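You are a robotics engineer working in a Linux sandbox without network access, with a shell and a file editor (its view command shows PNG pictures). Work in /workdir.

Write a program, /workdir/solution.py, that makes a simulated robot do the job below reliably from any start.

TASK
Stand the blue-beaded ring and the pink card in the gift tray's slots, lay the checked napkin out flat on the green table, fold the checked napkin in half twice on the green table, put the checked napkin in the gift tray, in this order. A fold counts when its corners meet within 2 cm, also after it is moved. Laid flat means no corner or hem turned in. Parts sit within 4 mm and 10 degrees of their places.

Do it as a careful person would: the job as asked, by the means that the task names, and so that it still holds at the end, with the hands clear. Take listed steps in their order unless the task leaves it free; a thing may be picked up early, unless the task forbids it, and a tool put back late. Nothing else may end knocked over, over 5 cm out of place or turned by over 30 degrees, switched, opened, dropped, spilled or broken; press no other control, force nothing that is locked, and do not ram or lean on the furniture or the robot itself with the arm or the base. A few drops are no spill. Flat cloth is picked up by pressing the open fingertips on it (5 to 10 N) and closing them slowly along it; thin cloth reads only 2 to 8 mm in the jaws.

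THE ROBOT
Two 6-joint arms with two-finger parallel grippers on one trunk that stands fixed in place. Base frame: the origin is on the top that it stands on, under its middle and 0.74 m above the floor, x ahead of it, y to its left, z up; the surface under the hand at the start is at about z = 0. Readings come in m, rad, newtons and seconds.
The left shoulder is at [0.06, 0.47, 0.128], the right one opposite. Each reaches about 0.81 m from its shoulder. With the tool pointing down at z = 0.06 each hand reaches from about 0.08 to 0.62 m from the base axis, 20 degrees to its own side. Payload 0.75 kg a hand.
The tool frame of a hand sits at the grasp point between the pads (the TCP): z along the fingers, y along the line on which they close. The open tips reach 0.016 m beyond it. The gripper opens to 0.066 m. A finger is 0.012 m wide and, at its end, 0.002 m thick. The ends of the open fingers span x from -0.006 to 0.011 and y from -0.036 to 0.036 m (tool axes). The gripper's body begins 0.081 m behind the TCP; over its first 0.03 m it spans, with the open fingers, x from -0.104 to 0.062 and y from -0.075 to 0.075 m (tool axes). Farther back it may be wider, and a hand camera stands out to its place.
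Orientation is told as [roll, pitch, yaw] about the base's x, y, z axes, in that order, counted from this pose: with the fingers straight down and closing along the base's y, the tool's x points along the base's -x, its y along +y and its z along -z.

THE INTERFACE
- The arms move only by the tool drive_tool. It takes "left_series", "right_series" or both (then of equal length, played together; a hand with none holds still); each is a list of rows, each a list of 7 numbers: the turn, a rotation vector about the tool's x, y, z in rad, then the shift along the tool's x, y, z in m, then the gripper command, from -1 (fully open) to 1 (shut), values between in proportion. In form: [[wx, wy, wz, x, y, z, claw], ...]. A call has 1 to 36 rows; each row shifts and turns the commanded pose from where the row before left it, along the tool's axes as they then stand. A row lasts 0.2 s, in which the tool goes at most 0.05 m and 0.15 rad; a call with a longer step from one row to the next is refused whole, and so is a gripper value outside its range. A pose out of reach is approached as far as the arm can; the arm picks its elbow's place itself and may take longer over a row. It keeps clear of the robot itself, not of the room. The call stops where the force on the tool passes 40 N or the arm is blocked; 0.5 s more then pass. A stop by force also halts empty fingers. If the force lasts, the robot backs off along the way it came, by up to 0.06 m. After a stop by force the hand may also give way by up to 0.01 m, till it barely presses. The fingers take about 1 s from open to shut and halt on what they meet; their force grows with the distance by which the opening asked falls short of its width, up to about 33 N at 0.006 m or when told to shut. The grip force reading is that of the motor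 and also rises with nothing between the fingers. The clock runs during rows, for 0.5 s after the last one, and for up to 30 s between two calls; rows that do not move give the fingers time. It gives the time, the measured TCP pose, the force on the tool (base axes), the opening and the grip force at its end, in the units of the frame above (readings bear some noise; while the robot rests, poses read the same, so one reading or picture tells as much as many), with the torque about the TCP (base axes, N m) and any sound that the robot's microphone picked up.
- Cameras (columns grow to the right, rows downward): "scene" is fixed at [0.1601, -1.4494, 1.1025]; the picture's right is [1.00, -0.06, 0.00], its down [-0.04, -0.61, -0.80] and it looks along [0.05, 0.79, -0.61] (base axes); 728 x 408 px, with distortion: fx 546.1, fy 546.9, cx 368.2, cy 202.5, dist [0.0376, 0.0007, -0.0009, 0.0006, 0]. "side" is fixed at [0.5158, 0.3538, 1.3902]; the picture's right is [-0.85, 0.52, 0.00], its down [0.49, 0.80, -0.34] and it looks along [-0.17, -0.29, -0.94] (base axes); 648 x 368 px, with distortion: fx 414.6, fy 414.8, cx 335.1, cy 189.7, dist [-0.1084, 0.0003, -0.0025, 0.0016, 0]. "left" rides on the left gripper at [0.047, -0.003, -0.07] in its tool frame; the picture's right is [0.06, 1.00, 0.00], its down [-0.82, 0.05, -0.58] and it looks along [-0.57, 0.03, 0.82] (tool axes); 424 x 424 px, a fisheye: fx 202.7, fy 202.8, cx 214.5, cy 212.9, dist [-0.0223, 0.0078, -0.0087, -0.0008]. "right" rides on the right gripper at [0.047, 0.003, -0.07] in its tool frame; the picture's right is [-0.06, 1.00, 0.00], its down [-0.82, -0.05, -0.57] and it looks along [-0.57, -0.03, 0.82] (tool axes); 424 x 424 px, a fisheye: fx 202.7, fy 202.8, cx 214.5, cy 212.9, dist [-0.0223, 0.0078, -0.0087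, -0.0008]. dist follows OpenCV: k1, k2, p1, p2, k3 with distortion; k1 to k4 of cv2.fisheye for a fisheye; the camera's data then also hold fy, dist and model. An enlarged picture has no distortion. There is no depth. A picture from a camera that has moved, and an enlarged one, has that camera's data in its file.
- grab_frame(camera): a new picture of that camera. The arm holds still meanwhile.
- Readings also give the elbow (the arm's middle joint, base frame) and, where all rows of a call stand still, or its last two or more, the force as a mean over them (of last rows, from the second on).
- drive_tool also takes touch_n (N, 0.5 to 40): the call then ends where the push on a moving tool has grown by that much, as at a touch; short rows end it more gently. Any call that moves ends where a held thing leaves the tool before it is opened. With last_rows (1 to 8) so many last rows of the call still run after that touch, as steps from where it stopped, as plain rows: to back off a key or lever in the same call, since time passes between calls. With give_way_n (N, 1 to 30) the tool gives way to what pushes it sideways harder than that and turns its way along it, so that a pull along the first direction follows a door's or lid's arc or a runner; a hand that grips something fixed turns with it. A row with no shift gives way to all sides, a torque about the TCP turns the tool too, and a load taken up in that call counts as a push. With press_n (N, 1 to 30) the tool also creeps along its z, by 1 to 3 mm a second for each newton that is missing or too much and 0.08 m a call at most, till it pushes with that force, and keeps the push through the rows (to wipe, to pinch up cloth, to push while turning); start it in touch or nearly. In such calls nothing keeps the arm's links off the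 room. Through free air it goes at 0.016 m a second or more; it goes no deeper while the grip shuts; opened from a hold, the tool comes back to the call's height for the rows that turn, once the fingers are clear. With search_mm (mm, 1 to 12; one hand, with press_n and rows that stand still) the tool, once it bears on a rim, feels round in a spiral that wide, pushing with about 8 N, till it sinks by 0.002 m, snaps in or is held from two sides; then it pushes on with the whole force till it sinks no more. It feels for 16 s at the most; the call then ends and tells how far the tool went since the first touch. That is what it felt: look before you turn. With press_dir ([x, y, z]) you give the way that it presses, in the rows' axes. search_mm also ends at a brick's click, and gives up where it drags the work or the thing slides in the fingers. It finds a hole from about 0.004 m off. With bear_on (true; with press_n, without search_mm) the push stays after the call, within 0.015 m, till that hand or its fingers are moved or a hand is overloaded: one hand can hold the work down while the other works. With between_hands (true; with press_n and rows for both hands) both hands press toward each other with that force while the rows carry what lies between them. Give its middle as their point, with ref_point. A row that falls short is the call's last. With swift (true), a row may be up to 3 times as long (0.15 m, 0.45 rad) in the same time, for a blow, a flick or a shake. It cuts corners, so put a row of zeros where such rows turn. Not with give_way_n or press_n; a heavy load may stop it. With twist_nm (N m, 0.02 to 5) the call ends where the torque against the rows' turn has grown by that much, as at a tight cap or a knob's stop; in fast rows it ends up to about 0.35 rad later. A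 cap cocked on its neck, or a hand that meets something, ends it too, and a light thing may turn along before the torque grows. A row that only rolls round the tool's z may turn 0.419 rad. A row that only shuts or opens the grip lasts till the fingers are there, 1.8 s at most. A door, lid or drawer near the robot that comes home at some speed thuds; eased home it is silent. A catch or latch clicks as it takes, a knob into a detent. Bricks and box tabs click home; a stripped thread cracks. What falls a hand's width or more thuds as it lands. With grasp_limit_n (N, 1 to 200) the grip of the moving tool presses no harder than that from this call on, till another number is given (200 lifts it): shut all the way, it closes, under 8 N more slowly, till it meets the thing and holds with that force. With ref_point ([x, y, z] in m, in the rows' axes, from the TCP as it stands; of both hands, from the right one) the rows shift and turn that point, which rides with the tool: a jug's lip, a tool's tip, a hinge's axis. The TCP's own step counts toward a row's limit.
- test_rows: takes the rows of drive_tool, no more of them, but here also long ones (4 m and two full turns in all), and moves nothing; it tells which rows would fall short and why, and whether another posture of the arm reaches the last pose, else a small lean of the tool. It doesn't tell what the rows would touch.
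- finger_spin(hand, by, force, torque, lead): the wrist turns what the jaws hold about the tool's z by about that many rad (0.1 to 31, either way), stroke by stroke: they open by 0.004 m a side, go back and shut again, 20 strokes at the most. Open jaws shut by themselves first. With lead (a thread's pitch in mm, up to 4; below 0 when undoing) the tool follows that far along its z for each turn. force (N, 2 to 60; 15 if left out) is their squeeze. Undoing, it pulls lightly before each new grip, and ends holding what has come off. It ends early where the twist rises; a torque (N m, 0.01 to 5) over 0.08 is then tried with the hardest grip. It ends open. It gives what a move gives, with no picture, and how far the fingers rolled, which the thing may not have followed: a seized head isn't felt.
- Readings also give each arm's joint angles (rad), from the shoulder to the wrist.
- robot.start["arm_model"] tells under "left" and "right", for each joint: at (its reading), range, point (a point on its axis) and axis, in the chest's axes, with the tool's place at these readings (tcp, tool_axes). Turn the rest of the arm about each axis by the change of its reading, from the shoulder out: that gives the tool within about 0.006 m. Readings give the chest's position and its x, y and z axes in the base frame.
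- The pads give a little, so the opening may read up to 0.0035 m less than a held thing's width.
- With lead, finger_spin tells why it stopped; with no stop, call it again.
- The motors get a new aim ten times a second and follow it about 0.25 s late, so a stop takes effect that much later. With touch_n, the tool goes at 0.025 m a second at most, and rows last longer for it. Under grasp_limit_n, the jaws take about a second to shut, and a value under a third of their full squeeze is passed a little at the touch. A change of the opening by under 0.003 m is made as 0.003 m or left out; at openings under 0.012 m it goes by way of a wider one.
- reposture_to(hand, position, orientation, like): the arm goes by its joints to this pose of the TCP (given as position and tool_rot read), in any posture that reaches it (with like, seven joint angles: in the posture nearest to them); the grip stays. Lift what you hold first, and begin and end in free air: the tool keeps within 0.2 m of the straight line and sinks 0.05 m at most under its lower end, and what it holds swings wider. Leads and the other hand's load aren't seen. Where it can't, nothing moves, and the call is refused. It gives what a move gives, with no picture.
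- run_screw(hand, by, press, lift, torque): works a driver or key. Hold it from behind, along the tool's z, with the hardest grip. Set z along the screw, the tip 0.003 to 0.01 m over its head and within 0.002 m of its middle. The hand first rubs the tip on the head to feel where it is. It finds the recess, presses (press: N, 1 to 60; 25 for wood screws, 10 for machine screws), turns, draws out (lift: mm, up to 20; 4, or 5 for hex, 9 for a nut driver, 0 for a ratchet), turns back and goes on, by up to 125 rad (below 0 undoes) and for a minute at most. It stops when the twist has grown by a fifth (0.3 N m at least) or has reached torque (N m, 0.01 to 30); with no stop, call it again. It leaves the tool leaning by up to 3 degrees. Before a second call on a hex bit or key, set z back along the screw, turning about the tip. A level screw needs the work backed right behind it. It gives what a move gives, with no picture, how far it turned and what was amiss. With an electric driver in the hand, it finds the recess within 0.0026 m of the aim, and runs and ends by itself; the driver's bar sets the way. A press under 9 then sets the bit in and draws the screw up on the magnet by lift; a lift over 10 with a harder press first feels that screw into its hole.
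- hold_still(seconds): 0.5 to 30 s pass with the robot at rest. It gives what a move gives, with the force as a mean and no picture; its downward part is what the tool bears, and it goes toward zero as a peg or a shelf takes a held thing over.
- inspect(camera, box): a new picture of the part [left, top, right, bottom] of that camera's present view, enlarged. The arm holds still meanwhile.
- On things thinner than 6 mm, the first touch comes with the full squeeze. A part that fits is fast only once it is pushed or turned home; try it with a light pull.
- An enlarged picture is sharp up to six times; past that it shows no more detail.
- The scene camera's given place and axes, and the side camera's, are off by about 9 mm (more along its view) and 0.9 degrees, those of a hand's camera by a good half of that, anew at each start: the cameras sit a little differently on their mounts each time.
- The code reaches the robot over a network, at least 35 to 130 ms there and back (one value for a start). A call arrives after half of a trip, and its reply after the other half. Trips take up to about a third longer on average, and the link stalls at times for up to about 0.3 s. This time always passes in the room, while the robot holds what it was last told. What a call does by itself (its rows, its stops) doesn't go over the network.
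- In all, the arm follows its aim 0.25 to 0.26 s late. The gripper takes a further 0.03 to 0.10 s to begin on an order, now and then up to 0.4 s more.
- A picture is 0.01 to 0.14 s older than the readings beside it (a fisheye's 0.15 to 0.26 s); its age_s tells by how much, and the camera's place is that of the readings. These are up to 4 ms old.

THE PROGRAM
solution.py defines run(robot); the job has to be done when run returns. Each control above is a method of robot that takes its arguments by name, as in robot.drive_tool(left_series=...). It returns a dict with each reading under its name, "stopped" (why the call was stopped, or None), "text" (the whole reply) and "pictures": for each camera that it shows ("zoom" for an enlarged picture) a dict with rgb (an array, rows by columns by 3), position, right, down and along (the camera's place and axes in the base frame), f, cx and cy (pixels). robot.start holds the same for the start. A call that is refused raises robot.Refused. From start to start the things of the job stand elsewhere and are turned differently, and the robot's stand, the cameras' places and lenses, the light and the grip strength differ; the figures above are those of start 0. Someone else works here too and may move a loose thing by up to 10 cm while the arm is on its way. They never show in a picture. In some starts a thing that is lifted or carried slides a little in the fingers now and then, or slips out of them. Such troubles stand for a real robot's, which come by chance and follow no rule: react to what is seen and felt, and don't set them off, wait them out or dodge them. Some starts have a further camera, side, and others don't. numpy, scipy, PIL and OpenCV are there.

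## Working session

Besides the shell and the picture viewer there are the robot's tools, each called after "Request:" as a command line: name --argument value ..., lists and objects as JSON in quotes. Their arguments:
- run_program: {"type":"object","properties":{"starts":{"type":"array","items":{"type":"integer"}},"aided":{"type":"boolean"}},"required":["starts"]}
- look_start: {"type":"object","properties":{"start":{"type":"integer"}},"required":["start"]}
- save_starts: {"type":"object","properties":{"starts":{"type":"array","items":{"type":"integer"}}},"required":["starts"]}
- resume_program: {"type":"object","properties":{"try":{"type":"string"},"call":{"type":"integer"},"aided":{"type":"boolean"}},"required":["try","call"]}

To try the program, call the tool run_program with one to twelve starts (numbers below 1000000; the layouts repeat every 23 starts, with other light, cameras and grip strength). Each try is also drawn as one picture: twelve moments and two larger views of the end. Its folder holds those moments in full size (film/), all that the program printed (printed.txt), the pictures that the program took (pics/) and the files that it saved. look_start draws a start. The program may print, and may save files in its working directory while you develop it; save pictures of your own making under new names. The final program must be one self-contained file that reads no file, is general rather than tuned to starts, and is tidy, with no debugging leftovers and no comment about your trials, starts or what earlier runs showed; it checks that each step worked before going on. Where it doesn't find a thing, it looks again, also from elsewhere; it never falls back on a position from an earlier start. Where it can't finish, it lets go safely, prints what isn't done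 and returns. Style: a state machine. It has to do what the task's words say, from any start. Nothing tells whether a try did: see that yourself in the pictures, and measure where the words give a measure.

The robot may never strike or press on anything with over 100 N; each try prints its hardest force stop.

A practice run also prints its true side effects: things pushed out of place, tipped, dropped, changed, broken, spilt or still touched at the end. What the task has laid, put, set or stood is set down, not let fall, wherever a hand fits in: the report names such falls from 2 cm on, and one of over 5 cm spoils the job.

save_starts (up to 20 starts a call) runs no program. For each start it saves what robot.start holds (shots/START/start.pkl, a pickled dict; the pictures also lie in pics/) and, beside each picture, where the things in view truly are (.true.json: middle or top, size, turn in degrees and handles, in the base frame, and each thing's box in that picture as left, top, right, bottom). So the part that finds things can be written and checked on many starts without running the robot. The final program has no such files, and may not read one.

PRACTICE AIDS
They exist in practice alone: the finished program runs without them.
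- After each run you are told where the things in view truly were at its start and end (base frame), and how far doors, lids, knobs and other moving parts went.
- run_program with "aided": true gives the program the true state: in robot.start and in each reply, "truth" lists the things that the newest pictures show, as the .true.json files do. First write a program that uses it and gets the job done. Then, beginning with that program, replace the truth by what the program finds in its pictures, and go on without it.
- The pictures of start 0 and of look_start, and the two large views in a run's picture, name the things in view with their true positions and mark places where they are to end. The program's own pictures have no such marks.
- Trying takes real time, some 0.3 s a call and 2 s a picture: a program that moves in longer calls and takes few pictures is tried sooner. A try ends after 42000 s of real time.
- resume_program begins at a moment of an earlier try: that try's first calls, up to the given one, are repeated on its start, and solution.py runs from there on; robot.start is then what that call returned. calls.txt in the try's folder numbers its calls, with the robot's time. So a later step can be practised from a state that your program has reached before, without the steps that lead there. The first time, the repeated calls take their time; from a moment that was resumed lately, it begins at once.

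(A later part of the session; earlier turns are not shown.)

```bash
cd /workdir; sed -n 330,600p src/g_cloth.py
```

```text
        return norm(self.body.left.pose.p - self.body.right.pose.p)

    def draw_taut(self, slack):
        """Part the hands by so much, or till the cloth holds them back; returns the span to keep."""
        for span in np.arange(self.span + 0.014, self.span + slack, 0.014):
            self.body.follow(self.abreast(self.up[-1:] * 2, span), step=0.004, free=False)
            if span - self.apart() > 0.008:
                return self.apart()
        return self.span + slack

    def run(self, slack=0.002):
        body = self.body
        body.follow(self.abreast(self.up, self.span), step=0.033, rest=1)
        taut = self.draw_taut(slack)
        LOG('taut', self.span, taut, self)
        for span in (taut, (taut + self.span) / 2, self.span):
            try:
                body.run(self.descent(span, {arm: arm.goal for arm in body.arms}), rest=1, free=False)
                LOG('laid')
                return
            except NoWay:
                continue
        raise NoWay("the hands can't lay the napkin down there")


def first_lay(options):
    """The cheapest of several lays, given by cost and arguments, that the arms can carry out; or None."""
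    for _, arguments in sorted(options, key=lambda option: option[0])[:20]:
        try:
            return Lay(*arguments)
        except NoWay:
            continue
    return None


def plan_spread(body, hem, middle, flip):
    """A lay by a hem, with either hand at either of its ends; or None. With flip, the napkin's other face comes up."""
    options, neat = [], hem.lengthwise and norm(hem.grips[0].p - hem.grips[1].p) > 0.24 and not flip
    grips = [grip._replace(p=grip.p + hem.lengthwise * BITE / 2 * heading(grip.across)) for grip in hem.grips]
    for ends in (grips, grips[::-1]):
        turn = wrap(np.pi / 2 - bearing(ends[0].p - ends[1].p))
        ahead = (1 if flip else -1) * np.sign(X @ rot(turn * Z) @ hem.inward) * X
        if abs(turn) < 2.1:
            pairs = compatible(body, {arm: pinch_choices(body, arm, grip, [0] if neat else (0, 0.25, -0.25))[:14]
                                      for arm, grip in zip(body.arms, ends)})
            way = (0.35 * X + 0.145 * ahead, 0.28 + 0.02 * ahead[0], 0.41 * ahead, neat, hem.lengthwise)
            options += [(cost + 0.3 * abs(turn) - ahead[0], (body, choices, middle, turn, *way)) for cost, choices in pairs[:10]]
    return first_lay(options)


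def outward(poses):
    """For each of two hands, the way along its jaws that leads from the other one."""
    middle = np.mean([pose.p for pose in poses.values()], axis=0)
    return {arm: pose.R[:, 1] * np.sign(pose.R[:, 1] @ (pose.p - middle)) for arm, pose in poses.items()}


def spread(body, lay, hem):
    """Lift the napkin by a hem, draw it taut and lay it out.

    After a neat lay, the outer fingers smooth the pinched corners out as the jaws open."""
    pinch(body, lay.poses, BITE, lay.ways)
    lay.run(max(SIDE + 0.008 - hem.length, 0.004) if hem.lengthwise and lay.span > 0.24 else 1.1 * SIDE - lay.span)
    if not lay.neat:
        return release(body, body.arms)
    body.bear_down(body.arms, 4)
    work_jaws(body, outward({arm: arm.aim for arm in body.arms}), BITE)
    LOG('cloth', 'opened')
    body.move({arm: shifted(arm.aim, 0.02 * lay.ahead) for arm in body.arms}, step=0.008, free=False)
    withdraw(body, body.arms)


def fold_grips(corners, along, inset):
    """Grips at the middles of those two sides of the napkin that run about along a direction."""
    k = np.argmax(np.abs(unit(np.roll(corners, -1, 0) - corners)[:2] @ along))
    a, b, c, d = np.roll(corners, -k, 0)
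    first, second = (a + b) / 2, (c + d) / 2
    inward = unit(second - first)
    return [Grip(first + inset * inward, bearing(b - a)), Grip(second - inset * inward, bearing(c - d))]


def lay_fold(body, lay, stroke):
    """Lift the pinched napkin so that it hangs in halves, and lay it down so.

    The rear fingers stay put as the jaws open, and then stroke the fold over."""
    lay.run()
    body.settle({arm: shifted(arm.aim, 0.003 * Z) for arm in body.arms}, 0.0015, 1)
    work_jaws(body, dict.fromkeys(body.arms, -X), 0.03)
    LOG('cloth', 'opened')
    body.move({arm: shifted(arm.aim, -stroke * X) for arm in body.arms}, step=0.008, free=False)
    LOG('stroked')
    withdraw(body, body.arms)


def fold_first(body, corners):
    """Fold the flat napkin by the middles of two sides; its open edge comes to face away from the robot."""
    options, grips = [], fold_grips(corners + 0.002 * X, X, 0.013)
    for ends in (grips, grips[::-1]):
        turn = wrap(np.pi / 2 - bearing(ends[0].p - ends[1].p), np.pi)
        pairs = compatible(body, {arm: pinch_choices(body, arm, grip, [0])[:14] for arm, grip in zip(body.arms, ends)})
        options += [(cost + 5 * x, (body, choices, corners.mean(0), turn, x * X, 0.146, -0.27 * X))
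                    for cost, choices in pairs[:3] for x in (0.24, 0.27)]
    lay = first_lay(options)
    if lay is None:
        raise NoWay("the napkin can't be folded where it lies")
    pinch(body, lay.poses, DEEP_BITE)
    lay_fold(body, lay, 0.03)


def rolled(way, roll, skew, sense):
    """Tool axes whose jaws close in the upright plane of a way; the fingers lean along it by roll, to its left by skew."""
    return rot(-roll * np.cross(Z, way)) @ rot(skew * way) @ attitude(bearing(way) + sense * np.pi / 2)


def edge_of(corners, facing):
    """The ends of the napkin's side that about faces a way, the left one first as seen from outside."""
    return [corners[np.argmax(corners @ (facing + side * np.cross(facing, Z)))] for side in (1, -1)]


def clasps(body, corners, way, skews, layers):
    """Ways to clasp the folded napkin by the middle of the edge where a way enters it, easiest first.

    The spine lies to the left of the way."""
    (left, right), (spine, loose) = body.arms, edge_of(corners, -way)
    across = unit(loose - spine)
    way = np.cross(Z, across)

    def point(along, inset, z):
        return at_height(spine + along * way + inset * across, z)

    def scooping(R, along, z):
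        """The right hand's pose that has its lower fingertip at a place."""
        return Pose(point(along, 0.1, z) + OPEN / 2 * R[:, 1] * np.sign(R[2, 1]), R)

    turns = [rot(-0.035 * layers * way) @ attitude(bearing(way) + turn, lean, bearing(way))
             for turn in (0, np.pi) for lean in (0, 0.2, -0.2, -0.4)]
    pins = body.ranked(left, [Pose(point(0.025, 0.035, TOUCH + 0.0005 * layers), R) for R in turns])
    for _, pin, q in pins[:2]:
        raised = [Pose(at_height(pin.p + 0.02 * way + 0.02 * across, 0.05), rot(-skew * way) @ pin.R) for skew in (0.15, 0.3, 0.5)]
        ways = list(itertools.product(skews, (1, -1)))
        entries = [scooping(rolled(way, SCOOP, *lean), 0.02, 0.007) for lean in ways]
        with left.supposing(0.0), right.supposing(OPEN):
            pairs = compatible(body, {left: body.ranked(left, raised), right: body.ranked(right, entries)})
        for _, choices in pairs[:12]:
            R = choices[right].pose.R
            entry = [scooping(R, -0.012, 0.047), scooping(R, -0.012, 0.007), choices[right].pose]
            try:
                body.plan({left: [shifted(pin, -FOLD_BITE / 2 * across), pin, choices[left].pose]}, {left: q}, skip=["arms"])
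                body.plan({right: entry}, {right: choices[right].q}, skip=["arms"])
                yield Clasp(pin, choices[left].pose, -across, entry, choices[right].q)
            except NoWay:
                continue


def clasp(body, plan):
    """Take an edge with all its layers as they lie: the left hand raises it, and the right one gets a finger under it."""
    left, right = body.arms
    LOG('page', [np.round(p.R[:, 2], 1).tolist() + [round(float(p.R[0, 0]), 1)] for p in [plan.pin, plan.raised, plan.entry[2]]])
    nip(body, {left: plan.pin}, FOLD_BITE, {left: plan.outward})
    LOG('cloth', 'nipped')
    left.push = np.zeros(3)
    body.move({left: plan.raised}, step=0.008, free=False)
    LOG('lifted', [left])
    LOG('cloth', 'pinched')
    if not holds_cloth(left):
        raise Trouble("a pinch came up empty")
    body.travel({right: right.solve(plan.entry[0], plan.q)}, widths={right: OPEN})
    body.move({right: plan.entry[1]}, step=0.015, rest=1)
    body.move({right: plan.entry[2]}, step=0.008, rest=1, free=False)
    body.grip({right: 0.0}, pace=0.009)
    LOG('cloth', 'clasped')
    body.grip({left: 0.03}, pace=0.01)
    body.move({left: backed(left.aim, 0.06)}, step=0.02, skip=["arms"])
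    body.travel({left: left.parked})
    LOG('cloth', 'alone')
    if not holds_cloth(right):
        raise Trouble("the clasp missed the edge")


def jaw_toward(arm, way):
    """The way along a hand's jaws that is nearer to this one."""
    return arm.aim.R[:, 1] * np.sign(arm.aim.R[:, 1] @ way)


def plan_turn(body, corners, way):
    """A clasp of the halved napkin's near hem, and the arc on which the right hand lays that hem on the far one."""
    right, (spine, loose), options = body.right, edge_of(corners, way)[::-1], []
    end = spine + 0.092 * unit(loose - spine)
    for plan in itertools.islice(clasps(body, corners, way, (0.2, 0.3, 0.4, 0.5), 2), 12):
        upright = rot(SCOOP * np.cross(Z, way)) @ plan.entry[-1].R
        ends = [(3 * roll + 2 * twist, roll, twist) for roll in (-0.2, 0.0, 0.1, 0.2, 0.3) for twist in (0, 0.1, 0.2, 0.3)]
        for cost, roll, twist in sorted(ends):
            arc = [Pose(at_height(end - short * way, z),
                        rot(-(roll + rest * (SCOOP - roll)) * np.cross(Z, way)) @ rot((1 - rest) * twist * way) @ upright)
                   for short, z, rest in PAGE_ARC]
            beyond = shifted(arc[-1], 0.035 * way)
            if right.solve(beyond) is not None:
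                try:
                    body.plan({right: arc + [beyond]}, {right: plan.q}, 0.015, ["arms"])
                    options.append((cost + 0.02 * len(options), plan, arc))
                except NoWay:
                    pass
                break
    if not options:
        raise NoWay("the napkin can't be folded where it lies")
    return min(options, key=lambda option: option[0])[1:]


def fold_second(body, corners, facing):
    """Turn one end of the halved napkin, whose open edge faces a way, over onto the other one.

    The rear finger stays put as the jaws open, and then strokes the hem over."""
    right, way = body.right, np.cross(Z, facing)
    plan, arc = plan_turn(body, corners, way)
    clasp(body, plan)
    body.follow({right: arc}, step=0.015, rest=1, free=False)
    LOG('cloth', 'turned')
    work_jaws(body, {right: jaw_toward(right, way)}, 0.03)
    body.move({right: shifted(right.aim, 0.015 * way)}, step=0.008, free=False)
    LOG('cloth', 'stroked')
    withdraw(body, [right])


def folds_of(quad):
    """How often the napkin is folded in half, to judge by its outline; None if that fits no neat fold."""
    pairs = sorted((quad.sides[::2], quad.sides[1::2]), key=lambda pair: -pair.sum())
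    for folds, (ranges, strays, cuts) in enumerate(OUTLINES):
        if quad.strays < strays and quad.cuts.max() < cuts and all(
                low < pair.min() and pair.max() < high for pair, (low, high) in zip(pairs, ranges)):
            return folds
    return None


def has_ear(quad):
    """Whether the napkin lies open but for a tucked corner."""
    return folds_of(quad._replace(cuts=quad.cuts / 5)) == 0 and folds_of(quad) is None


def lies_in(top, bed):
    """Whether the folded napkin lies within the tray's bed, no larger than it was."""
    size = cv2.minAreaRect(top.outline[:, :2].astype(np.float32))[1]
    return box_distance(bed._replace(top=1.0), top.outline).max() < -0.002 and 0.11 < min(size) and max(size) < 0.19


def stow(body, corners, facing, bed):
    """Clasp the folded napkin by its last fold, which faces the tray, and draw it over the rim onto the bed."""
    right, forward = body.right, heading(bed.yaw - np.pi / 2)
    turn = rot(wrap(bearing(forward) - bearing(facing)) * Z)
    for plan in clasps(body, corners, -facing, (0.0, -0.15, -0.3, 0.15), 4):
        start = plan.entry[-1]
        aside = (start.p - corners.mean(0)) @ np.cross(Z, facing) * np.cross(Z, forward)
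        path = [shifted(start, 0.02 * facing + 0.02 * Z)] + [
            Pose(at_height(bed.centre + aside + along * forward, z), rot(raised * np.cross(Z, -forward)) @ turn @ start.R)
            for along, z, raised in ((-0.12, 0.06, 0.1), (-0.03, 0.055, 0.3), (0.05, 0.035, 0.45), (0.062, 0.026, 0.45))]
        try:
            with right.supposing(0.02):
                body.plan({right: path}, {right: plan.q}, skip=["arms", "bed"])
        except NoWay:
            continue
        clasp(body, plan)
        body.follow({right: path}, step=0.02, rest=1, free=False, skip=["bed"])
        LOG('cloth', 'drawn')
        work_jaws(body, {right: jaw_toward(right, forward)}, 0.02)
        LOG('cloth', 'opened')
        body.move({right: backed(right.aim, 0.07)}, step=0.012, skip=["bed"])
        return
    raise NoWay("the folded napkin can't be brought to the tray from there")
```

```bash
cd /workdir; cat src/i_job.py
```

```text
from h_parts import *

# ---------------------------------------------------------------------------- the job

BENCH_SIDE = np.array([0.19, 0.26, 0.0])        # round here the things are looked for first

# A state may be entered so often, a search in vain counting thrice. After a trouble in it, the job goes on in
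# its fallback state.
State = namedtuple("State", "visits fallback")
STATES = {"survey": State(3, "survey"),
          "ring": State(14, "ring"),
          "card": State(10, "card"),
          "check_card": State(5, "check_card"),
          "stand_back": State(5, "stand_back"),
          "clear_table": State(4, "clear_table"),
          "inspect_napkin": State(70, "inspect_napkin"),
          "flatten": State(45, "inspect_napkin"),
          "first_fold": State(10, "inspect_napkin"),
          "place_napkin": State(30, "inspect_napkin"),
          "second_fold": State(8, "inspect_napkin"),
          "stow_napkin": State(6, "inspect_napkin"),
          "block_back": State(5, "block_back")}
STEPS = ["stand the ring in its slot", "stand the card in its slot", "lay the napkin out flat",
         "fold the napkin twice", "put the napkin in the tray"]


class Job:
    """The job as a state machine. Each state is a method that does a step and returns the next state."""

    def __init__(self, robot):
        self.body = Body(robot)
        self.room, self.left, self.right = self.body.room, self.body.left, self.body.right
        self.visits = Counter()
        self.done = 0               # of the STEPS
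        self.unsure = set()         # things to look for anew before they are handled
        self.tray = None            # its x, y and yaw
        self.napkin = BENCH         # where it was last seen or laid
        self.top = None             # its last view
        self.folds = 0              # begun since it last lay flat
        self.facing = X             # the way that its open edge faces, or else its last fold
        self.used = []              # places of the last pinches
        self.ears = 0               # lays with this face up that left a corner tucked in

    def run(self, state="survey"):
        while state and self.visits[state] < STATES[state].visits:
            self.visits[state] += 1
            LOG('state', state)
            try:
                state = getattr(self, state)()
            except (Trouble, self.body.robot.Refused) as trouble:
                print(f"{state}: {trouble}")
                LOG('trouble', trouble)
                self.visits[state] += 2 * isinstance(trouble, Unseen)
                self.recover(trouble)
                state = STATES[state].fallback
        self.finish()

    # ------------------------------------------------------------------------ states

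    def survey(self):
        """Calibrate the arms and their cameras on the table and the tray, and find the things."""
        body, room = self.body, self.room
        for arm in body.arms:
            body.synchronise(arm)
        pictures = survey(body, 0.02 * (self.visits["survey"] - 1))
        tray = guess_tray(pictures)
        if tray is None:
            raise Trouble("the tray is not in view")
        table, tray, miss = calibrate(body.arms, pictures, tray)
        LOG('calibrated', table, tray, miss)
        if miss > 0.6:
            raise Trouble("the pictures don't agree")
        room.table = table
        self.note_tray(tray)
        body.greens = {arm: np.median([p.green for p in pictures if p.arm is arm], axis=0) for arm in body.arms}
        pictures = [picture for picture in pictures if picture.arm is self.left]
        for name in ("ring", "full stand", "block"):
            frame = spot(room, name, pictures, BENCH_SIDE, 0.5)
            if frame is None:
                find(body, name, BENCH_SIDE)
            else:
                note_place(room, name, frame)
        room.boxes.pop("napkin", None)
        heap = TopView(pictures, room, 0.02)
        centre, size, degrees = cv2.minAreaRect(heap.outline[:, :2].astype(np.float32))
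        self.napkin = heap.middle
        room.boxes["napkin"] = Box(at_height(centre, 0), np.radians(degrees), size, 0.08)
        return "ring"

    def ring(self):
        """One move of the ring: onto its foot, to the right hand, or into its slot."""
        body, slot = self.body, self.slot("ring")
        frame, places = self.locate("ring"), hand_over_places(self.room, "ring")
        if has_fallen(frame):
            arms = sorted(body.arms, key=lambda arm: norm(frame.p - arm.shoulder))
            if not any(bring(body, arm, "fallen ring", places) for arm in arms):
                raise Trouble("the fallen ring is out of reach")
            return "ring"
        slot = None if self.is_far(frame) else slot_in(body, self.right, "ring", slot)
        if slot is None:
            if not any(bring(body, self.left, name, places) for name in ("ring", "cornered ring")):
                raise Trouble("the ring is out of reach")
            return "ring"
        seen = measure(body, self.right, "ring", shifted(slot, SLOT_FLOOR * Z), LOOSE)
        if seen is None:
            raise Trouble("the ring is not in its slot")
        note_place(self.room, "ring", seen)
        if not is_seated(seen, slot):
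            return "ring"
        self.done = 1
        return "card"

    def card(self):
        """One move of the card: in its stand to the right hand, or from there into its slot."""
        body, slot = self.body, self.slot("card")
        far = self.right.cargo is None and self.is_far(self.locate("card"))
        if not far and slot_in(body, self.right, "card", slot):
            return "check_card"
        if not bring(body, self.left, "full stand", hand_over_places(self.room, "stand")):
            nudge_stand(body, self.left)
        return "card"

    def check_card(self):
        slot = self.slot("card")
        seen = card_in_slot(self.body, self.right, slot)
        if seen is None:
            raise Unseen("the card is not in its slot")
        if not is_seated(seen, slot):
            retake_card(self.body, self.right, seen)
            return "card"
        self.done = 2
        return "stand_back"

    def stand_back(self):
        return "clear_table" if self.put_back("stand") else "stand_back"

    def clear_table(self):
        """Move the ring's block aside if the napkin would sweep over it."""
        self.unsure.add("block")
        frame = self.locate("block")
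        if box_distance(WORK, rectangle(frame.p, bearing(frame.R[:, 0]), BLOCK.size, 0.0)).min() < 0.005:
            if not any(bring(self.body, arm, "block", places_aside(self.room, frame)) for arm in self.body.arms):
                raise Trouble("the block is out of reach")
            return "clear_table"
        del self.room.boxes["napkin"]
        return "inspect_napkin"

    def inspect_napkin(self):
        """See how the napkin lies, and go on from there."""
        top = self.top = see_napkin(self.body, self.napkin)
        self.napkin, quad = top.middle, top.quad()
        folds = folds_of(quad)
        LOG('napkin', top, folds)
        if self.folds == 2 and lies_in(top, self.room.boxes["bed"]):
            self.done = 5
            return "block_back"
        if folds is None or folds > self.folds or box_distance(WORK, top.outline).max() > 0.1:
            self.done = 2
            return "flatten"
        self.done = 3 + folds // 2
        if folds == 0:
            return "first_fold"
        near, far = top.across(self.facing)
        self.facing, (centre, facing) = unit(near - far), self.station()
        if norm((near + far)[:2] / 2 - centre[:2]) > 0.022 * folds or norm(self.facing - facing) > 0.125 * folds:
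            return "place_napkin"
        return "second_fold" if folds == 1 else "stow_napkin"

    def flatten(self):
        """Spread the napkin by the likeliest hem; if it lies in a heap or shows none, trail it out by a corner.

        A corner that curls under tucks itself in at every lay, so then the napkin is turned over."""
        body, top, used = self.body, self.top, self.used
        self.folds, self.ears = 0, self.ears + has_ear(top.quad())
        flip = self.ears > 1
        hems = [hem._replace(merit=hem.merit - 0.3 * sum(staleness(grip.p, used) for grip in hem.grips))
                for hem in (top.hems() if self.visits["flatten"] > 1 else [])]
        for hem in sorted(hems, key=lambda hem: -hem.merit)[:10]:
            lay = hem.merit > 0.45 and plan_spread(body, hem, top.middle, flip)
            if lay:
                LOG('hem', hem)
                LOG('flip', flip)
                self.used = used[-4:] + [grip.p for grip in hem.grips]
                spread(body, lay, hem)
                self.used, self.napkin = [arm.pose.p for arm in body.arms], BENCH
                self.ears *= not flip
                return "inspect_napkin"
        poses, path = plan_trail(body, top, used)
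        LOG('trail', poses)
        self.used = used[-4:] + [pose.p for pose in poses.values()]
        pinch(body, poses)
        self.napkin = BENCH
        body.follow(path, step=0.033, free=False, skip=["bed"])
        release(body, list(poses))
        self.used, self.ears = [], 0
        return "inspect_napkin"

    def first_fold(self):
        self.folds = 0
        fold_first(self.body, self.top.quad().corners)
        self.folds, self.facing, self.napkin = 1, X, BENCH
        return "inspect_napkin"

    def place_napkin(self):
        """Slide the folded napkin round to where it is handy for its next step."""
        middle, (centre, facing) = np.mean(self.top.across(self.facing), axis=0), self.station()
        turn, along = wrap(bearing(facing) - bearing(self.facing)), np.cross(Z, self.facing)
        turn /= np.ceil(abs(turn) / 1.65)
        if self.folds == 1:
            along *= np.sign(along @ (Y + X))
            grips = {arm: Grip(middle + 0.11 * arm.side * along, bearing(along)) for arm in self.body.arms}
        else:
            grips = {self.right: Grip(middle, bearing(along))}
        slide(self.body, grips, centre, turn, TOUCH + 0.003 * self.folds)
        self.facing, self.napkin = rot(0.8 * turn * Z) @ self.facing, centre
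        return "inspect_napkin"

    def second_fold(self):
        fold_second(self.body, self.top.quad().corners, self.facing)
        self.folds, self.facing = 2, np.cross(self.facing, Z)
        self.napkin = self.napkin - 0.085 * self.facing
        return "inspect_napkin"

    def stow_napkin(self):
        self.note_tray(find_tray(self.body, self.tray))
        bed = self.room.boxes["bed"]
        stow(self.body, self.top.quad().corners, self.facing, bed)
        self.napkin = bed.centre
        return "inspect_napkin"

    def block_back(self):
        return None if self.put_back("block") else "block_back"

    # ------------------------------------------------------------------------ helpers of the states

    def note_tray(self, tray):
        self.tray = tray
        self.room.boxes.update({name: in_tray(tray, box) for name, box in TRAY_PARTS.items()})

    def slot(self, name):
        if "tray" in self.unsure:
            self.note_tray(find_tray(self.body, self.tray))
            self.unsure.remove("tray")
        return frame_of(in_tray(self.tray, SLOTTED[name]))

    def locate(self, name):
        """A thing's frame; after a trouble it is looked for anew."""
        place = ITEMS[name].place
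        if place in self.unsure:
            find(self.body, name, self.room.frames[place].p)
            self.unsure.remove(place)
        return self.room.frames[place]

    def is_far(self, frame):
        """Whether a thing is better brought nearer than taken by the right hand where it stands."""
        return norm((frame.p - self.right.shoulder)[:2]) > 0.6

    def is_home(self, name):
        home = self.room.homes.get(name)
        off = home and compose(inverse(home), self.room.frames[name])
        return home is None or (norm(off.p) < 0.043 and off.R[0, 0] > 0.94)

    def put_back(self, name):
        """Stand a block where it was first grasped, or as near as a hand gets; tells whether it is seen there."""
        if not self.is_home(name):
            self.locate(name)
            goals = places_near(self.room.homes[name])
            arm = next((arm for arm in self.body.arms if bring(self.body, arm, name, goals)), None)
            seen = arm and measure(self.body, arm, name, self.room.frames[name])
            if not seen:
                raise Trouble(f"the {name} is not back in its place")
            note_place(self.room, name, seen)
        return self.is_home(name)

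    def station(self):
        """Where the folded napkin is to lie for its next step, and the way that it is to face."""
        bed = self.room.boxes["bed"]
        toward = heading(bed.yaw - np.pi / 2)
        return (BENCH + [0.037, -0.055, 0], heading(-1.48)) if self.folds == 1 else (bed.centre - 0.36 * toward, toward)

    def attempt(self, action, *arguments):
        """Do something that may fail without further harm; tells whether it worked."""
        try:
            action(*arguments)
            return True
        except (Trouble, self.body.robot.Refused) as trouble:
            LOG('trouble', trouble)
            print(f"while letting go: {trouble}")
            return False

    def recover(self, trouble, keep_card=True):
        """Set down what the hands hold, and raise them. A card is kept, as it can't be picked off the table."""
        body = self.body
        self.unsure |= {"ring", "stand", "block"} | ({"tray"} if "slot" in str(trouble) else set())
        for arm in body.arms:
            if not isinstance(trouble, (Stopped, NoWay)):
                arm.push = np.zeros(3)
            if arm.cargo and (isinstance(trouble, Lost) or arm.gap < arm.cargo.grasp.width - 0.006):
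                name, arm.cargo, frame = arm.cargo.name, None, compose(arm.pose, arm.cargo.held)
                if name != "card":
                    note_place(self.room, name, level(frame, 0.0))
            if arm.cargo and not (keep_card and arm.cargo.name == "card"):
                self.attempt(carry, body, arm, hand_over_places(self.room, arm.cargo.name))
                self.attempt(put_down, body, arm)
        holders = [arm for arm in body.arms if holds_cloth(arm)]
        for arm in body.arms:
            if arm.cargo is None and arm not in holders and arm.pose.p[2] < 0.1:
                self.attempt(body.grip, {arm: max(arm.width, DEEP_BITE)})
                self.attempt(withdraw, body, [arm])
        if holders:
            self.napkin = at_height(holders[0].pose.p, 0)
            self.attempt(lower_cloth, body, holders)
            self.attempt(release, body, holders)

    def finish(self):
        """Let go, put back what was moved aside, clear the hands and tell what is not done."""
        if self.done < len(STEPS):
            self.recover(Trouble("giving up"), keep_card=False)
            for name in ("stand", "block") if self.done > 1 else ():
                self.attempt(self.put_back, name)
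        self.attempt(self.body.travel, {arm: arm.parked for arm in self.body.arms})
        left = STEPS[self.done:] + [f"put the {name} back" for name in ("stand", "block") if not self.is_home(name)]
        print("Not done: " + "; ".join(left) + "." if left else "All done.")


def run(robot):
    Job(robot).run()
```

```bash
cd /workdir; cat src/f_map.py; cat dev/exp.py dev/job.py
```

```text
from f_things import *

# ---------------------------------------------------------------------------- the napkin, seen from above

SIDE = 0.34                 # of the napkin
BITE = 0.046                # the jaws' opening for a pinch

Corner = namedtuple("Corner", "index p outward angle true")
Grip = namedtuple("Grip", "p across")       # where to pinch, and the bearing along which the jaws close
# Corners, lengths of the sides, how far the outline strays from the sides, and how far it stays from each corner.
Quad = namedtuple("Quad", "corners sides strays cuts")
Hem = namedtuple("Hem", "merit grips inward length lengthwise")         # lengthwise grips close along the hem


def checks(image, mask):
    """For each cell a number whose angle is four times that of the checks, and whose size is up to one."""
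    def blur(values, width, order=0):
        return ndimage.gaussian_filter(values.astype(np.float32), width, order)

    image = (image - blur(image * mask, 5) / np.maximum(blur(mask, 5), 1e-3)) * mask
    saddle = blur(image, 2, (0, 2)) - blur(image, 2, (2, 0)) + 2j * blur(image, 2, (1, 1))
    return mask * saddle ** 2 / np.maximum(blur(np.abs(saddle) ** 2, 4), 1e-4)


def fit_line(points):
    """A point on the line through these points, and its direction from the first toward the last."""
    direction = np.linalg.svd(points - points.mean(0), full_matrices=False)[2][0]
    return points.mean(0), direction * np.sign(direction @ (points[-1] - points[0]))


def crossing(first, second):
    (a, u), (b, v) = first, second
    return a + u * np.cross(b - a, v)[2] / np.cross(u, v)[2]


class TopView:
    """The napkin as several pictures show it, laid onto a grid at the height of a level."""

    CELL = 0.002

    def __init__(self, pictures, room, level=0.002, centre=(0.37, 0.02), size=(0.8, 1.25)):
        self.origin = at_height(np.asarray(centre[:2]) - np.asarray(size) / 2, level)
        points = self.points(np.moveaxis(np.indices((np.array(size) / self.CELL).astype(int))[::-1], 0, -1))
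        total, cloth, weave = (np.zeros(points.shape[:2], kind) for kind in (float, float, complex))
        bed = box_distance(room.boxes["bed"], points) < 0.005
        self.rgb = np.zeros(points.shape)  # dev
        for picture in pictures:
            view = picture.view()
            pixels = view.project(points)
            blue, red = sample(picture.blue, pixels), sample(picture.red, pixels)
            free = in_sight(picture, points) & (sample(picture.light, pixels) > 0.25)
            weight = np.minimum(ndimage.distance_transform_edt(free) / 10, 1) ** 2
            weight *= (view.p[2] / norm(points - view.p)) ** 4 / norm(points - view.p) ** 2
            share = np.clip((red + 0.5 * blue) / 0.195, 0, 1) * (blue > red)
            share[bed] = ndimage.binary_closing(blue - red > 0.25, np.ones((9, 9)))[bed]
            total += weight
            cloth += weight * share
            weave += weight * checks(blue - red, ndimage.binary_erosion(free & (share > 0.5)))
            self.rgb += weight[..., None] * np.stack([sample(picture.rgb[..., k], pixels) for k in range(3)], -1)  # dev
        seen = total > 0.02
        total = np.maximum(total, 1e-9)
        self.rgb /= total[..., None]  # dev
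        self.share, self.weave = cloth / total, weave / total
        self.bare = ndimage.binary_dilation(seen & (self.share < 0.5), iterations=3) * 1.0
        cloth = ndimage.binary_opening(seen & (room.distance(points, ["bed"]) > 0) & (self.share >= 0.5))
        found = blobs(ndimage.binary_fill_holes(cloth), 500)
        if not found:
            raise Unseen("the napkin is not in view")
        self.mask = max(found, key=lambda blob: np.abs(self.weave[blob]).sum())
        self.depth = (ndimage.distance_transform_edt(self.mask) - 0.5) * self.CELL
        self.cloth = self.points(pixels_of(self.mask))
        self.area, self.middle = len(self.cloth) * self.CELL ** 2, self.cloth.mean(0)
        self.outline = self.trace()
        self.hidden = np.mean(sample(self.bare, self.cells(self.outline)) < 0.5)      # of the outline

    def points(self, cells):
        return self.origin + self.CELL * np.concatenate([cells[..., ::-1], 0 * cells[..., :1]], -1)

    def cells(self, points):
        return (np.asarray(points) - self.origin)[..., 1::-1] / self.CELL

    def trace(self):
        """Points round the napkin, a cell apart and counter-clockwise."""
        fine = cv2.resize(ndimage.gaussian_filter(self.mask.astype(np.float32), 0.7), None, fx=3, fy=3) > 0.5
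        contour = max(cv2.findContours(fine.astype(np.uint8), cv2.RETR_EXTERNAL, cv2.CHAIN_APPROX_NONE)[0], key=len)
        points = ndimage.gaussian_filter1d(self.points((contour[:, 0] - 1) / 3), 2, axis=0, mode="wrap")
        along = np.r_[0, np.cumsum(norm(np.diff(points, axis=0)))]
        return np.array([np.interp(np.arange(0, along[-1], self.CELL), along, c) for c in points.T]).T

    def at(self, index):
        return self.outline[np.asarray(index) % len(self.outline)]

    def grain(self, point, radius=0.018):
        """Bearing of the checks round a point, up to quarter turns, and how plain it is."""
        weave = self.weave[self.mask][norm(self.cloth - point) < radius]
        return -np.angle(weave.sum()) / 4, abs(weave.sum()) / max(np.abs(weave).sum(), 1e-9)

    def corners(self, span=13):
        """The outline's convex corners; true ones are square, with both sides along the checks."""
        index = np.arange(len(self.outline))
        back, on = (unit(self.at(index + k * span) - self.at(index + k * 2)) for k in (-1, 1))
        turn = np.arctan2(np.cross(-back, on)[:, 2], (-back * on).sum(1))
        corners = []
        for i in np.flatnonzero((turn > 0.5) & (turn == ndimage.maximum_filter1d(turn, span, mode="wrap"))):
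            sides = [fit_line(self.at(i + k * np.arange(3, span + 1))) for k in (-1, 1)]
            p, inward = crossing(*sides), unit(sides[0][1] + sides[1][1])
            p = p if norm(p - self.at(i)) < 0.008 else self.at(i)
            angle = np.arccos(np.clip(sides[0][1] @ sides[1][1], -1, 1))
            grain, plain = self.grain(p + 0.025 * inward)
            askew = abs(wrap(bearing(inward) + np.pi / 4 - grain, np.pi / 2))
            square = np.exp(-((angle - 1.52) / 0.35) ** 2 - (askew / 0.3) ** 2) * min(1, 0.4 + plain)
            pointed = 0.6 * np.clip((1.3 - angle) / 0.3, 0, 1)
            if sample(self.bare, self.cells(self.at(i + np.arange(-span, span + 1)))).min() > 0.5:
                corners.append(Corner(i, p, -inward, angle, max(square, pointed)))
        return corners

    def has_room(self, grip):
        """Whether both open fingertips would stand on the cloth."""
        tips = [grip.p + a * (BITE / 2 + 0.003) * heading(grip.across) + b * 0.006 * heading(grip.across + np.pi / 2)
                for a in (1, -1) for b in (1, -1)]
        return sample(self.depth, self.cells(tips)).min() > 0.003

    def grip_at(self, indices, lengthwise):
        """The first grip across or along the outline, at one of these places, that has room."""
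        sense = np.sign(indices[-1] - indices[0])
        for i in indices:
            along = fit_line(self.at(i + sense * np.arange(-4, 13)))[1]
            inward = sense * np.cross(Z, along)
            grip = Grip(self.at(i) + 0.013 * inward, bearing(along)) if lengthwise else Grip(
                self.at(i) + (BITE / 2 + 0.009) * inward, bearing(inward))
            if self.has_room(grip):
                return grip
        return None

    def straight_run(self, corner, sense, corners):
        """The places of the outline from a corner on, for as long as it runs about straight."""
        run = corner.index + sense * np.arange(int(1.06 * SIDE / self.CELL))
        for end in range(20, len(run)):
            points = self.at(run[:end]) - corner.p
            if np.abs(np.cross(unit(points[-1]), points)[:, 2]).max() > 0.008 + 0.04 * norm(points[-1]):
                break
        last = [(k, other) for other in corners for k in range(max(20, end - 20), min(end + 5, len(run)))
                if (run[k] - other.index) % len(self.outline) == 0]
        return (run[:last[0][0] + 1], last[0][1].true) if last else (run[:end - 8], 0.0)

    def hems(self):
        """Straight stretches of the outline to spread the napkin by, the likeliest whole hems first."""
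        corners, hems = self.corners(), []
        for corner, sense in itertools.product(corners, (1, -1)):
            run, true = self.straight_run(corner, sense, corners)
            a, b = self.at(run[[0, -1]])
            length = norm(b - a)
            if length < 0.12:
                continue
            inward = sense * np.cross(Z, unit(b - a))
            grains = [self.grain(p + 0.014 * inward, 0.015)[0] for p in self.at(run[6:-6:8])]
            along = np.mean(np.abs(wrap(np.array(grains) - bearing(b - a), np.pi / 2)) < 0.3)
            merit = length / SIDE * (0.4 + along) + 0.5 * (corner.true + true) - 0.1 * inward[0]
            for lengthwise, least, reach in ((False, 0.1, 0.016), (True, 0.16, 0.034)):
                grips = [self.grip_at(ends[4:len(run) // 2], lengthwise) for ends in (run, run[::-1])]
                if None not in grips and norm(grips[0].p - grips[1].p) > least:
                    short = sum(max(abs((grip.p - end) @ unit(b - a)) - reach, 0) for grip, end in zip(grips, (a, b)))
                    hems.append(Hem(merit - 6 * short + 3 * lengthwise * (length - 0.24), grips, inward, length, lengthwise))
        return sorted(hems, key=lambda hem: -hem.merit)

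    def quad(self):
        """Straight sides fitted to the outline."""
        corners = np.c_[cv2.boxPoints(cv2.minAreaRect(self.outline[:, :2].astype(np.float32))), [self.origin[2]] * 4]
        for _ in range(3):
            along = unit(np.roll(corners, -1, 0) - corners)
            off = np.abs(np.cross(along, self.outline[:, None] - corners)[..., 2])
            apart = norm(self.outline[:, None] - corners)
            inner = apart.min(1) > 0.012 + 1.4 * apart.min(0).clip(0, 0.03)[apart.argmin(1)]
            points = [self.outline[inner & (off.argmin(1) == k)] for k in range(4)]
            if min(map(len, points)) < 10:
                return Quad(corners, np.zeros(4), 1.0, np.ones(4))
            sides = [fit_line(side) for side in points]
            corners = np.array([crossing(sides[k - 1], sides[k]) for k in range(4)])
        return Quad(corners, norm(np.roll(corners, -1, 0) - corners), off.min(1)[inner].max(),
                    norm(self.outline[:, None] - corners).min(0))

    def across(self, facing):
        """The middles of the side that about faces a way, and of the side opposite."""
        corners = self.quad().corners
        middles = (corners + np.roll(corners, -1, 0)) / 2
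        k = np.argmax(unit(middles - corners.mean(0)) @ facing)
        return middles[k], middles[k - 2]
"""dev: capped runs with the truth deciding what is flat or folded"""
from job import *
import g_cloth, f_map
TCAP=[760]
def true_folds(d):
    t=d.truth['checked napkin']; C=np.array(t['own_corners']); D=np.sort(norm(C[:,None]-C),1)
    if D.max()<0.0205: return 2
    if D[:,1].max()<0.02 and D[:,2].min()>0.3: return 1
    if D[:,1].min()>0.329 and t['lies_open']>=0.96: return 0
    return None
def sides(d):
    t=d.truth['checked napkin']; C=np.array(t['own_corners']); c=C.mean(0); o=np.argsort(np.arctan2(*(C-c)[:,1::-1].T))
    return ' '.join('%d:%s'%(i,(C[i]*1e3).round().astype(int)) for i in o)
def gated(d,job,cap,gate=True,films=True):
    own=g_cloth.folds_of; log0=HOOK[0]
    def log(tag,*a):
        if tag=='napkin':
            log0(tag,a[0],(own(a[0].quad()),true_folds(d)))
            if d.truth['checked napkin']['lies_open']>0.8: print('     ',sides(d))
            return
        if tag=='state' and d.t>TCAP[0]: i_job.STATES.update({k:State(0,None) for k in('flatten','ring','card')})
        if tag=='centre': print(f' {d.n} centre',*[np.round(x,4) if not isinstance(x,Arm) else '' for x in a]); return
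        if tag=='taut':
            log0(tag,*a)
            if films: film(d,'taut',('scene',),[0.42,0,0.2],0.27); print('     hang',sides(d))
            return
        if tag=='laid':
            if films: film(d,'laid',('scene',),[0.38,0,0.03],0.24); print(f' {d.n} laid',ntr(d)[1],sides(d))
            return
        log0(tag,*a)
    HOOK[0]=log
    if gate: i_job.folds_of=lambda quad: true_folds(d)
    i_job.STATES['inspect_napkin']=State(job.visits['inspect_napkin']+cap,'inspect_napkin')
    i_job.STATES['flatten']=State(job.visits['flatten']+cap-1,'inspect_napkin')
def batch(variants,cap):
    def go(robot):
        v=variants[startno()]; V.update(v); d=begin(robot); print('variant',v)
        job=Job(d); d.body=job.body; hook(d,job); gated(d,job,cap,gate=False)
        finish=job.finish; job.finish=lambda:None; job.__dict__.pop('finish'); Job.finish,fin=(lambda s:None),Job.finish
        job.run()
        if job.visits['inspect_napkin']==0:
            print('RIGID FAILED',job.done); job.recover(Trouble('x'),False); job.room.boxes.pop('napkin',None); job.run('inspect_napkin')
        fin(job); report(d)
    return guarded(go)
"""dev wrapper: the job with logging against the truth"""
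from aided import *
import i_job
from i_job import *
NAMES={'cornered ring':'blue-beaded ring','ring':'blue-beaded ring','fallen ring':'blue-beaded ring','card':'pink card','stand':'card stand','block':'ring block','full stand':'card stand'}
def tr(d,n):
    t=d.truth.get(NAMES[n]); return '%s %s y%.0f t%.0f'%(n,(np.array(t['centre'])*1e3).round().astype(int),t['yaw'],t['tilt']) if t else ''
def ntr(d):
    t=d.truth.get('checked napkin')
    if not t or 'own_corners' not in t: return None,''
    C=np.array(t['own_corners']); D=norm(C[:,None]-C)*1e3
    s='open %.2f top %.0f'%(t['lies_open'],t['top_z']*1e3)
    if D.max()<60: s+=' worst %.0f '%D.max()+' '.join(str((c*1e3).round().astype(int)) for c in C[np.argsort(-C[:,2])])
    elif np.sort(D,1)[:,1].max()<50: s+=' pairs %.0f %.0f '%(np.sort(D,1)[:,1].min(),np.sort(D,1)[:,1].max())+' '.join(str((c*1e3).round().astype(int)) for c in C[np.lexsort((-C[:,2],C[:,1]>C[:,1].mean()))])
    return C,s
def hook(d,job,verbose=1):
    b=job.body; cur=['ring']; store=[]; os.makedirs('v',exist_ok=True); last={}
    def dump(name,obj):
        b.robot=None; pickle.dump(obj,open(name,'wb')); b.robot=d
    def peek():
        if d.truth: d.inspect(camera='right',box=[150,150,270,270])
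    import g_cloth
    if not hasattr(g_cloth,'ov0'): g_cloth.ov0=g_cloth.overview
    def ov(body,c):
        last['pics']=g_cloth.ov0(body,c); return last['pics']
    g_cloth.overview=ov
    def log(tag,*a):
        if tag=='state':
            print(f'{d.n} t{d.t:.0f} == {a[0]}')
            if a[0]!='inspect_napkin': dump(f'c{d.n:03d}.pkl',(d.n,d.start,d.truth,job,a[0]))
        elif tag=='trouble':
            import traceback; print('   at','<'.join(f'{f.name}:{f.lineno}' for f in traceback.extract_tb(a[0].__traceback__)[:0:-1]))
        elif tag=='fit':
            p,name,f,q,f0=a; cv2.imwrite(f'v/{d.n:03d}_{name.replace(" ","")}_{p.arm.name}.png',fitpic(p)[...,::-1])
            if name in NAMES: cur[0]=name
            dump(f'v/{d.n:03d}_fit.pkl',(b,name,p.arm.name,p.data,p.q,p.width,f0,f,dict(d.truth)))
            print(f' {d.n} fit {p.arm.name[0]} {name} {told(f,f0)} q{q:.2f}', '|',tr(d,cur[0]))
        elif tag=='gripped': print(f' {d.n} gripped {a[0].gap} lean {np.degrees(np.arccos(min(1,-a[0].pose.R[2,2]))):.0f}')
        elif tag in('at','down'): print(f' {d.n} {tag}',told(a[1]))
        elif tag=='slot': peek(); print(f' {d.n} {a[1]}',told(a[2]),a[0].force.round(),'|',tr(d,cur[0]))
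        elif tag=='any ring': print(f' {d.n} any ring',told(a[0]),round(a[1],2),'|',tr(d,'ring'))
        elif tag=='napkin':
            tv=a[0]; C,s=ntr(d); q,_,dev,cuts=tv.quad(); last['tv']=tv; last['C']=C; last['f']=f'v/{d.n:03d}_top.png'
            print(f' {d.n} NAP area {tv.area:.4f} dev {dev*1e3:.0f} sides',(norm(np.roll(q,-1,0)-q)*1e3).round().astype(int),'folds',a[1],'|',s,'cuts',(cuts*1e3).round().astype(int))
            cv2.imwrite(last['f'],draw(tv,C)); dump(f'v/{d.n:03d}_top.pkl',(b,[(p.arm.name,p.data,p.q,p.width) for p in last['pics']],C))
        elif tag in('hem','trail'):
            pts=[g.p for g in a[0].grips] if tag=='hem' else [p.p for p in a[0].values()]
            print(f' {d.n} {tag}','%.2f%s'%(a[0].merit,'L' if a[0].lengthwise else '') if tag=='hem' else [x.name for x in a[0]],*[(p[:2]*1e3).round().astype(int) for p in pts])
            cv2.imwrite(last['f'],draw(last['tv'],last['C'],pts))
        elif tag=='press': last['press']=[((x.pose.p-P.p)*1e3).round(1).tolist() for x,P in a[0].items()]
        elif tag=='shut': last['shut']=[x.gap for x in a[0]]
        elif tag=='lifted': print(f' {d.n} pinch',last['press'],last.get('shut'),[x.gap for x in a[0]])
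        elif tag in('cloth','slid'):
            if d.truth:
                if tag=='cloth' and a[0] in('ridge',): keep(d,a[0],b.zoom(b.left,at_height(b.right.pose.p+0.05*Y,0.01),0.045))
                else: film(d,a[0] if a else tag,('scene',),at_height(np.mean([x.pose.p for x in b.arms if x.pose.p[2]<0.15],0),0.02),0.16)
                C=ntr(d)[0]; print(f' {d.n}',tag,*a,*['%s %.4f'%((x.pose.p*1e3).round().astype(int),x.gap) for x in b.arms if x.pose.p[2]<0.15],'|',*[(c*1e3).round().astype(int) for c in C])
        elif tag=='taut': print(f' {d.n} span {a[0]:.3f} -> {a[1]:.3f}',[x.gap for x in b.arms])
        elif tag=='laid':
            if job.folds>0: peek(); print(f' {d.n} laid',ntr(d)[1])
        elif tag=='flip':
            if a[0]: print(f' {d.n} FLIP')
        elif tag in('calibrated','tray','page'): print(' ',tag,*a)
    HOOK[0]=log
def report(d): print('END',int(d.t),'calls',d.n,*[tr(d,n) for n in('ring','card','stand','block')],ntr(d)[1])
def whole(robot):
    d=begin(robot); job=Job(d); d.body=job.body; hook(d,job); job.run(); report(d)
def go_on(robot,path,state=None):
    d=begin(robot); d.n,d.start,T,job,st=pickle.load(open(path,'rb')); d.truth={**T,**d.truth}; d.body=job.body; job.body.robot=d
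    hook(d,job); return d,job,state or st
```

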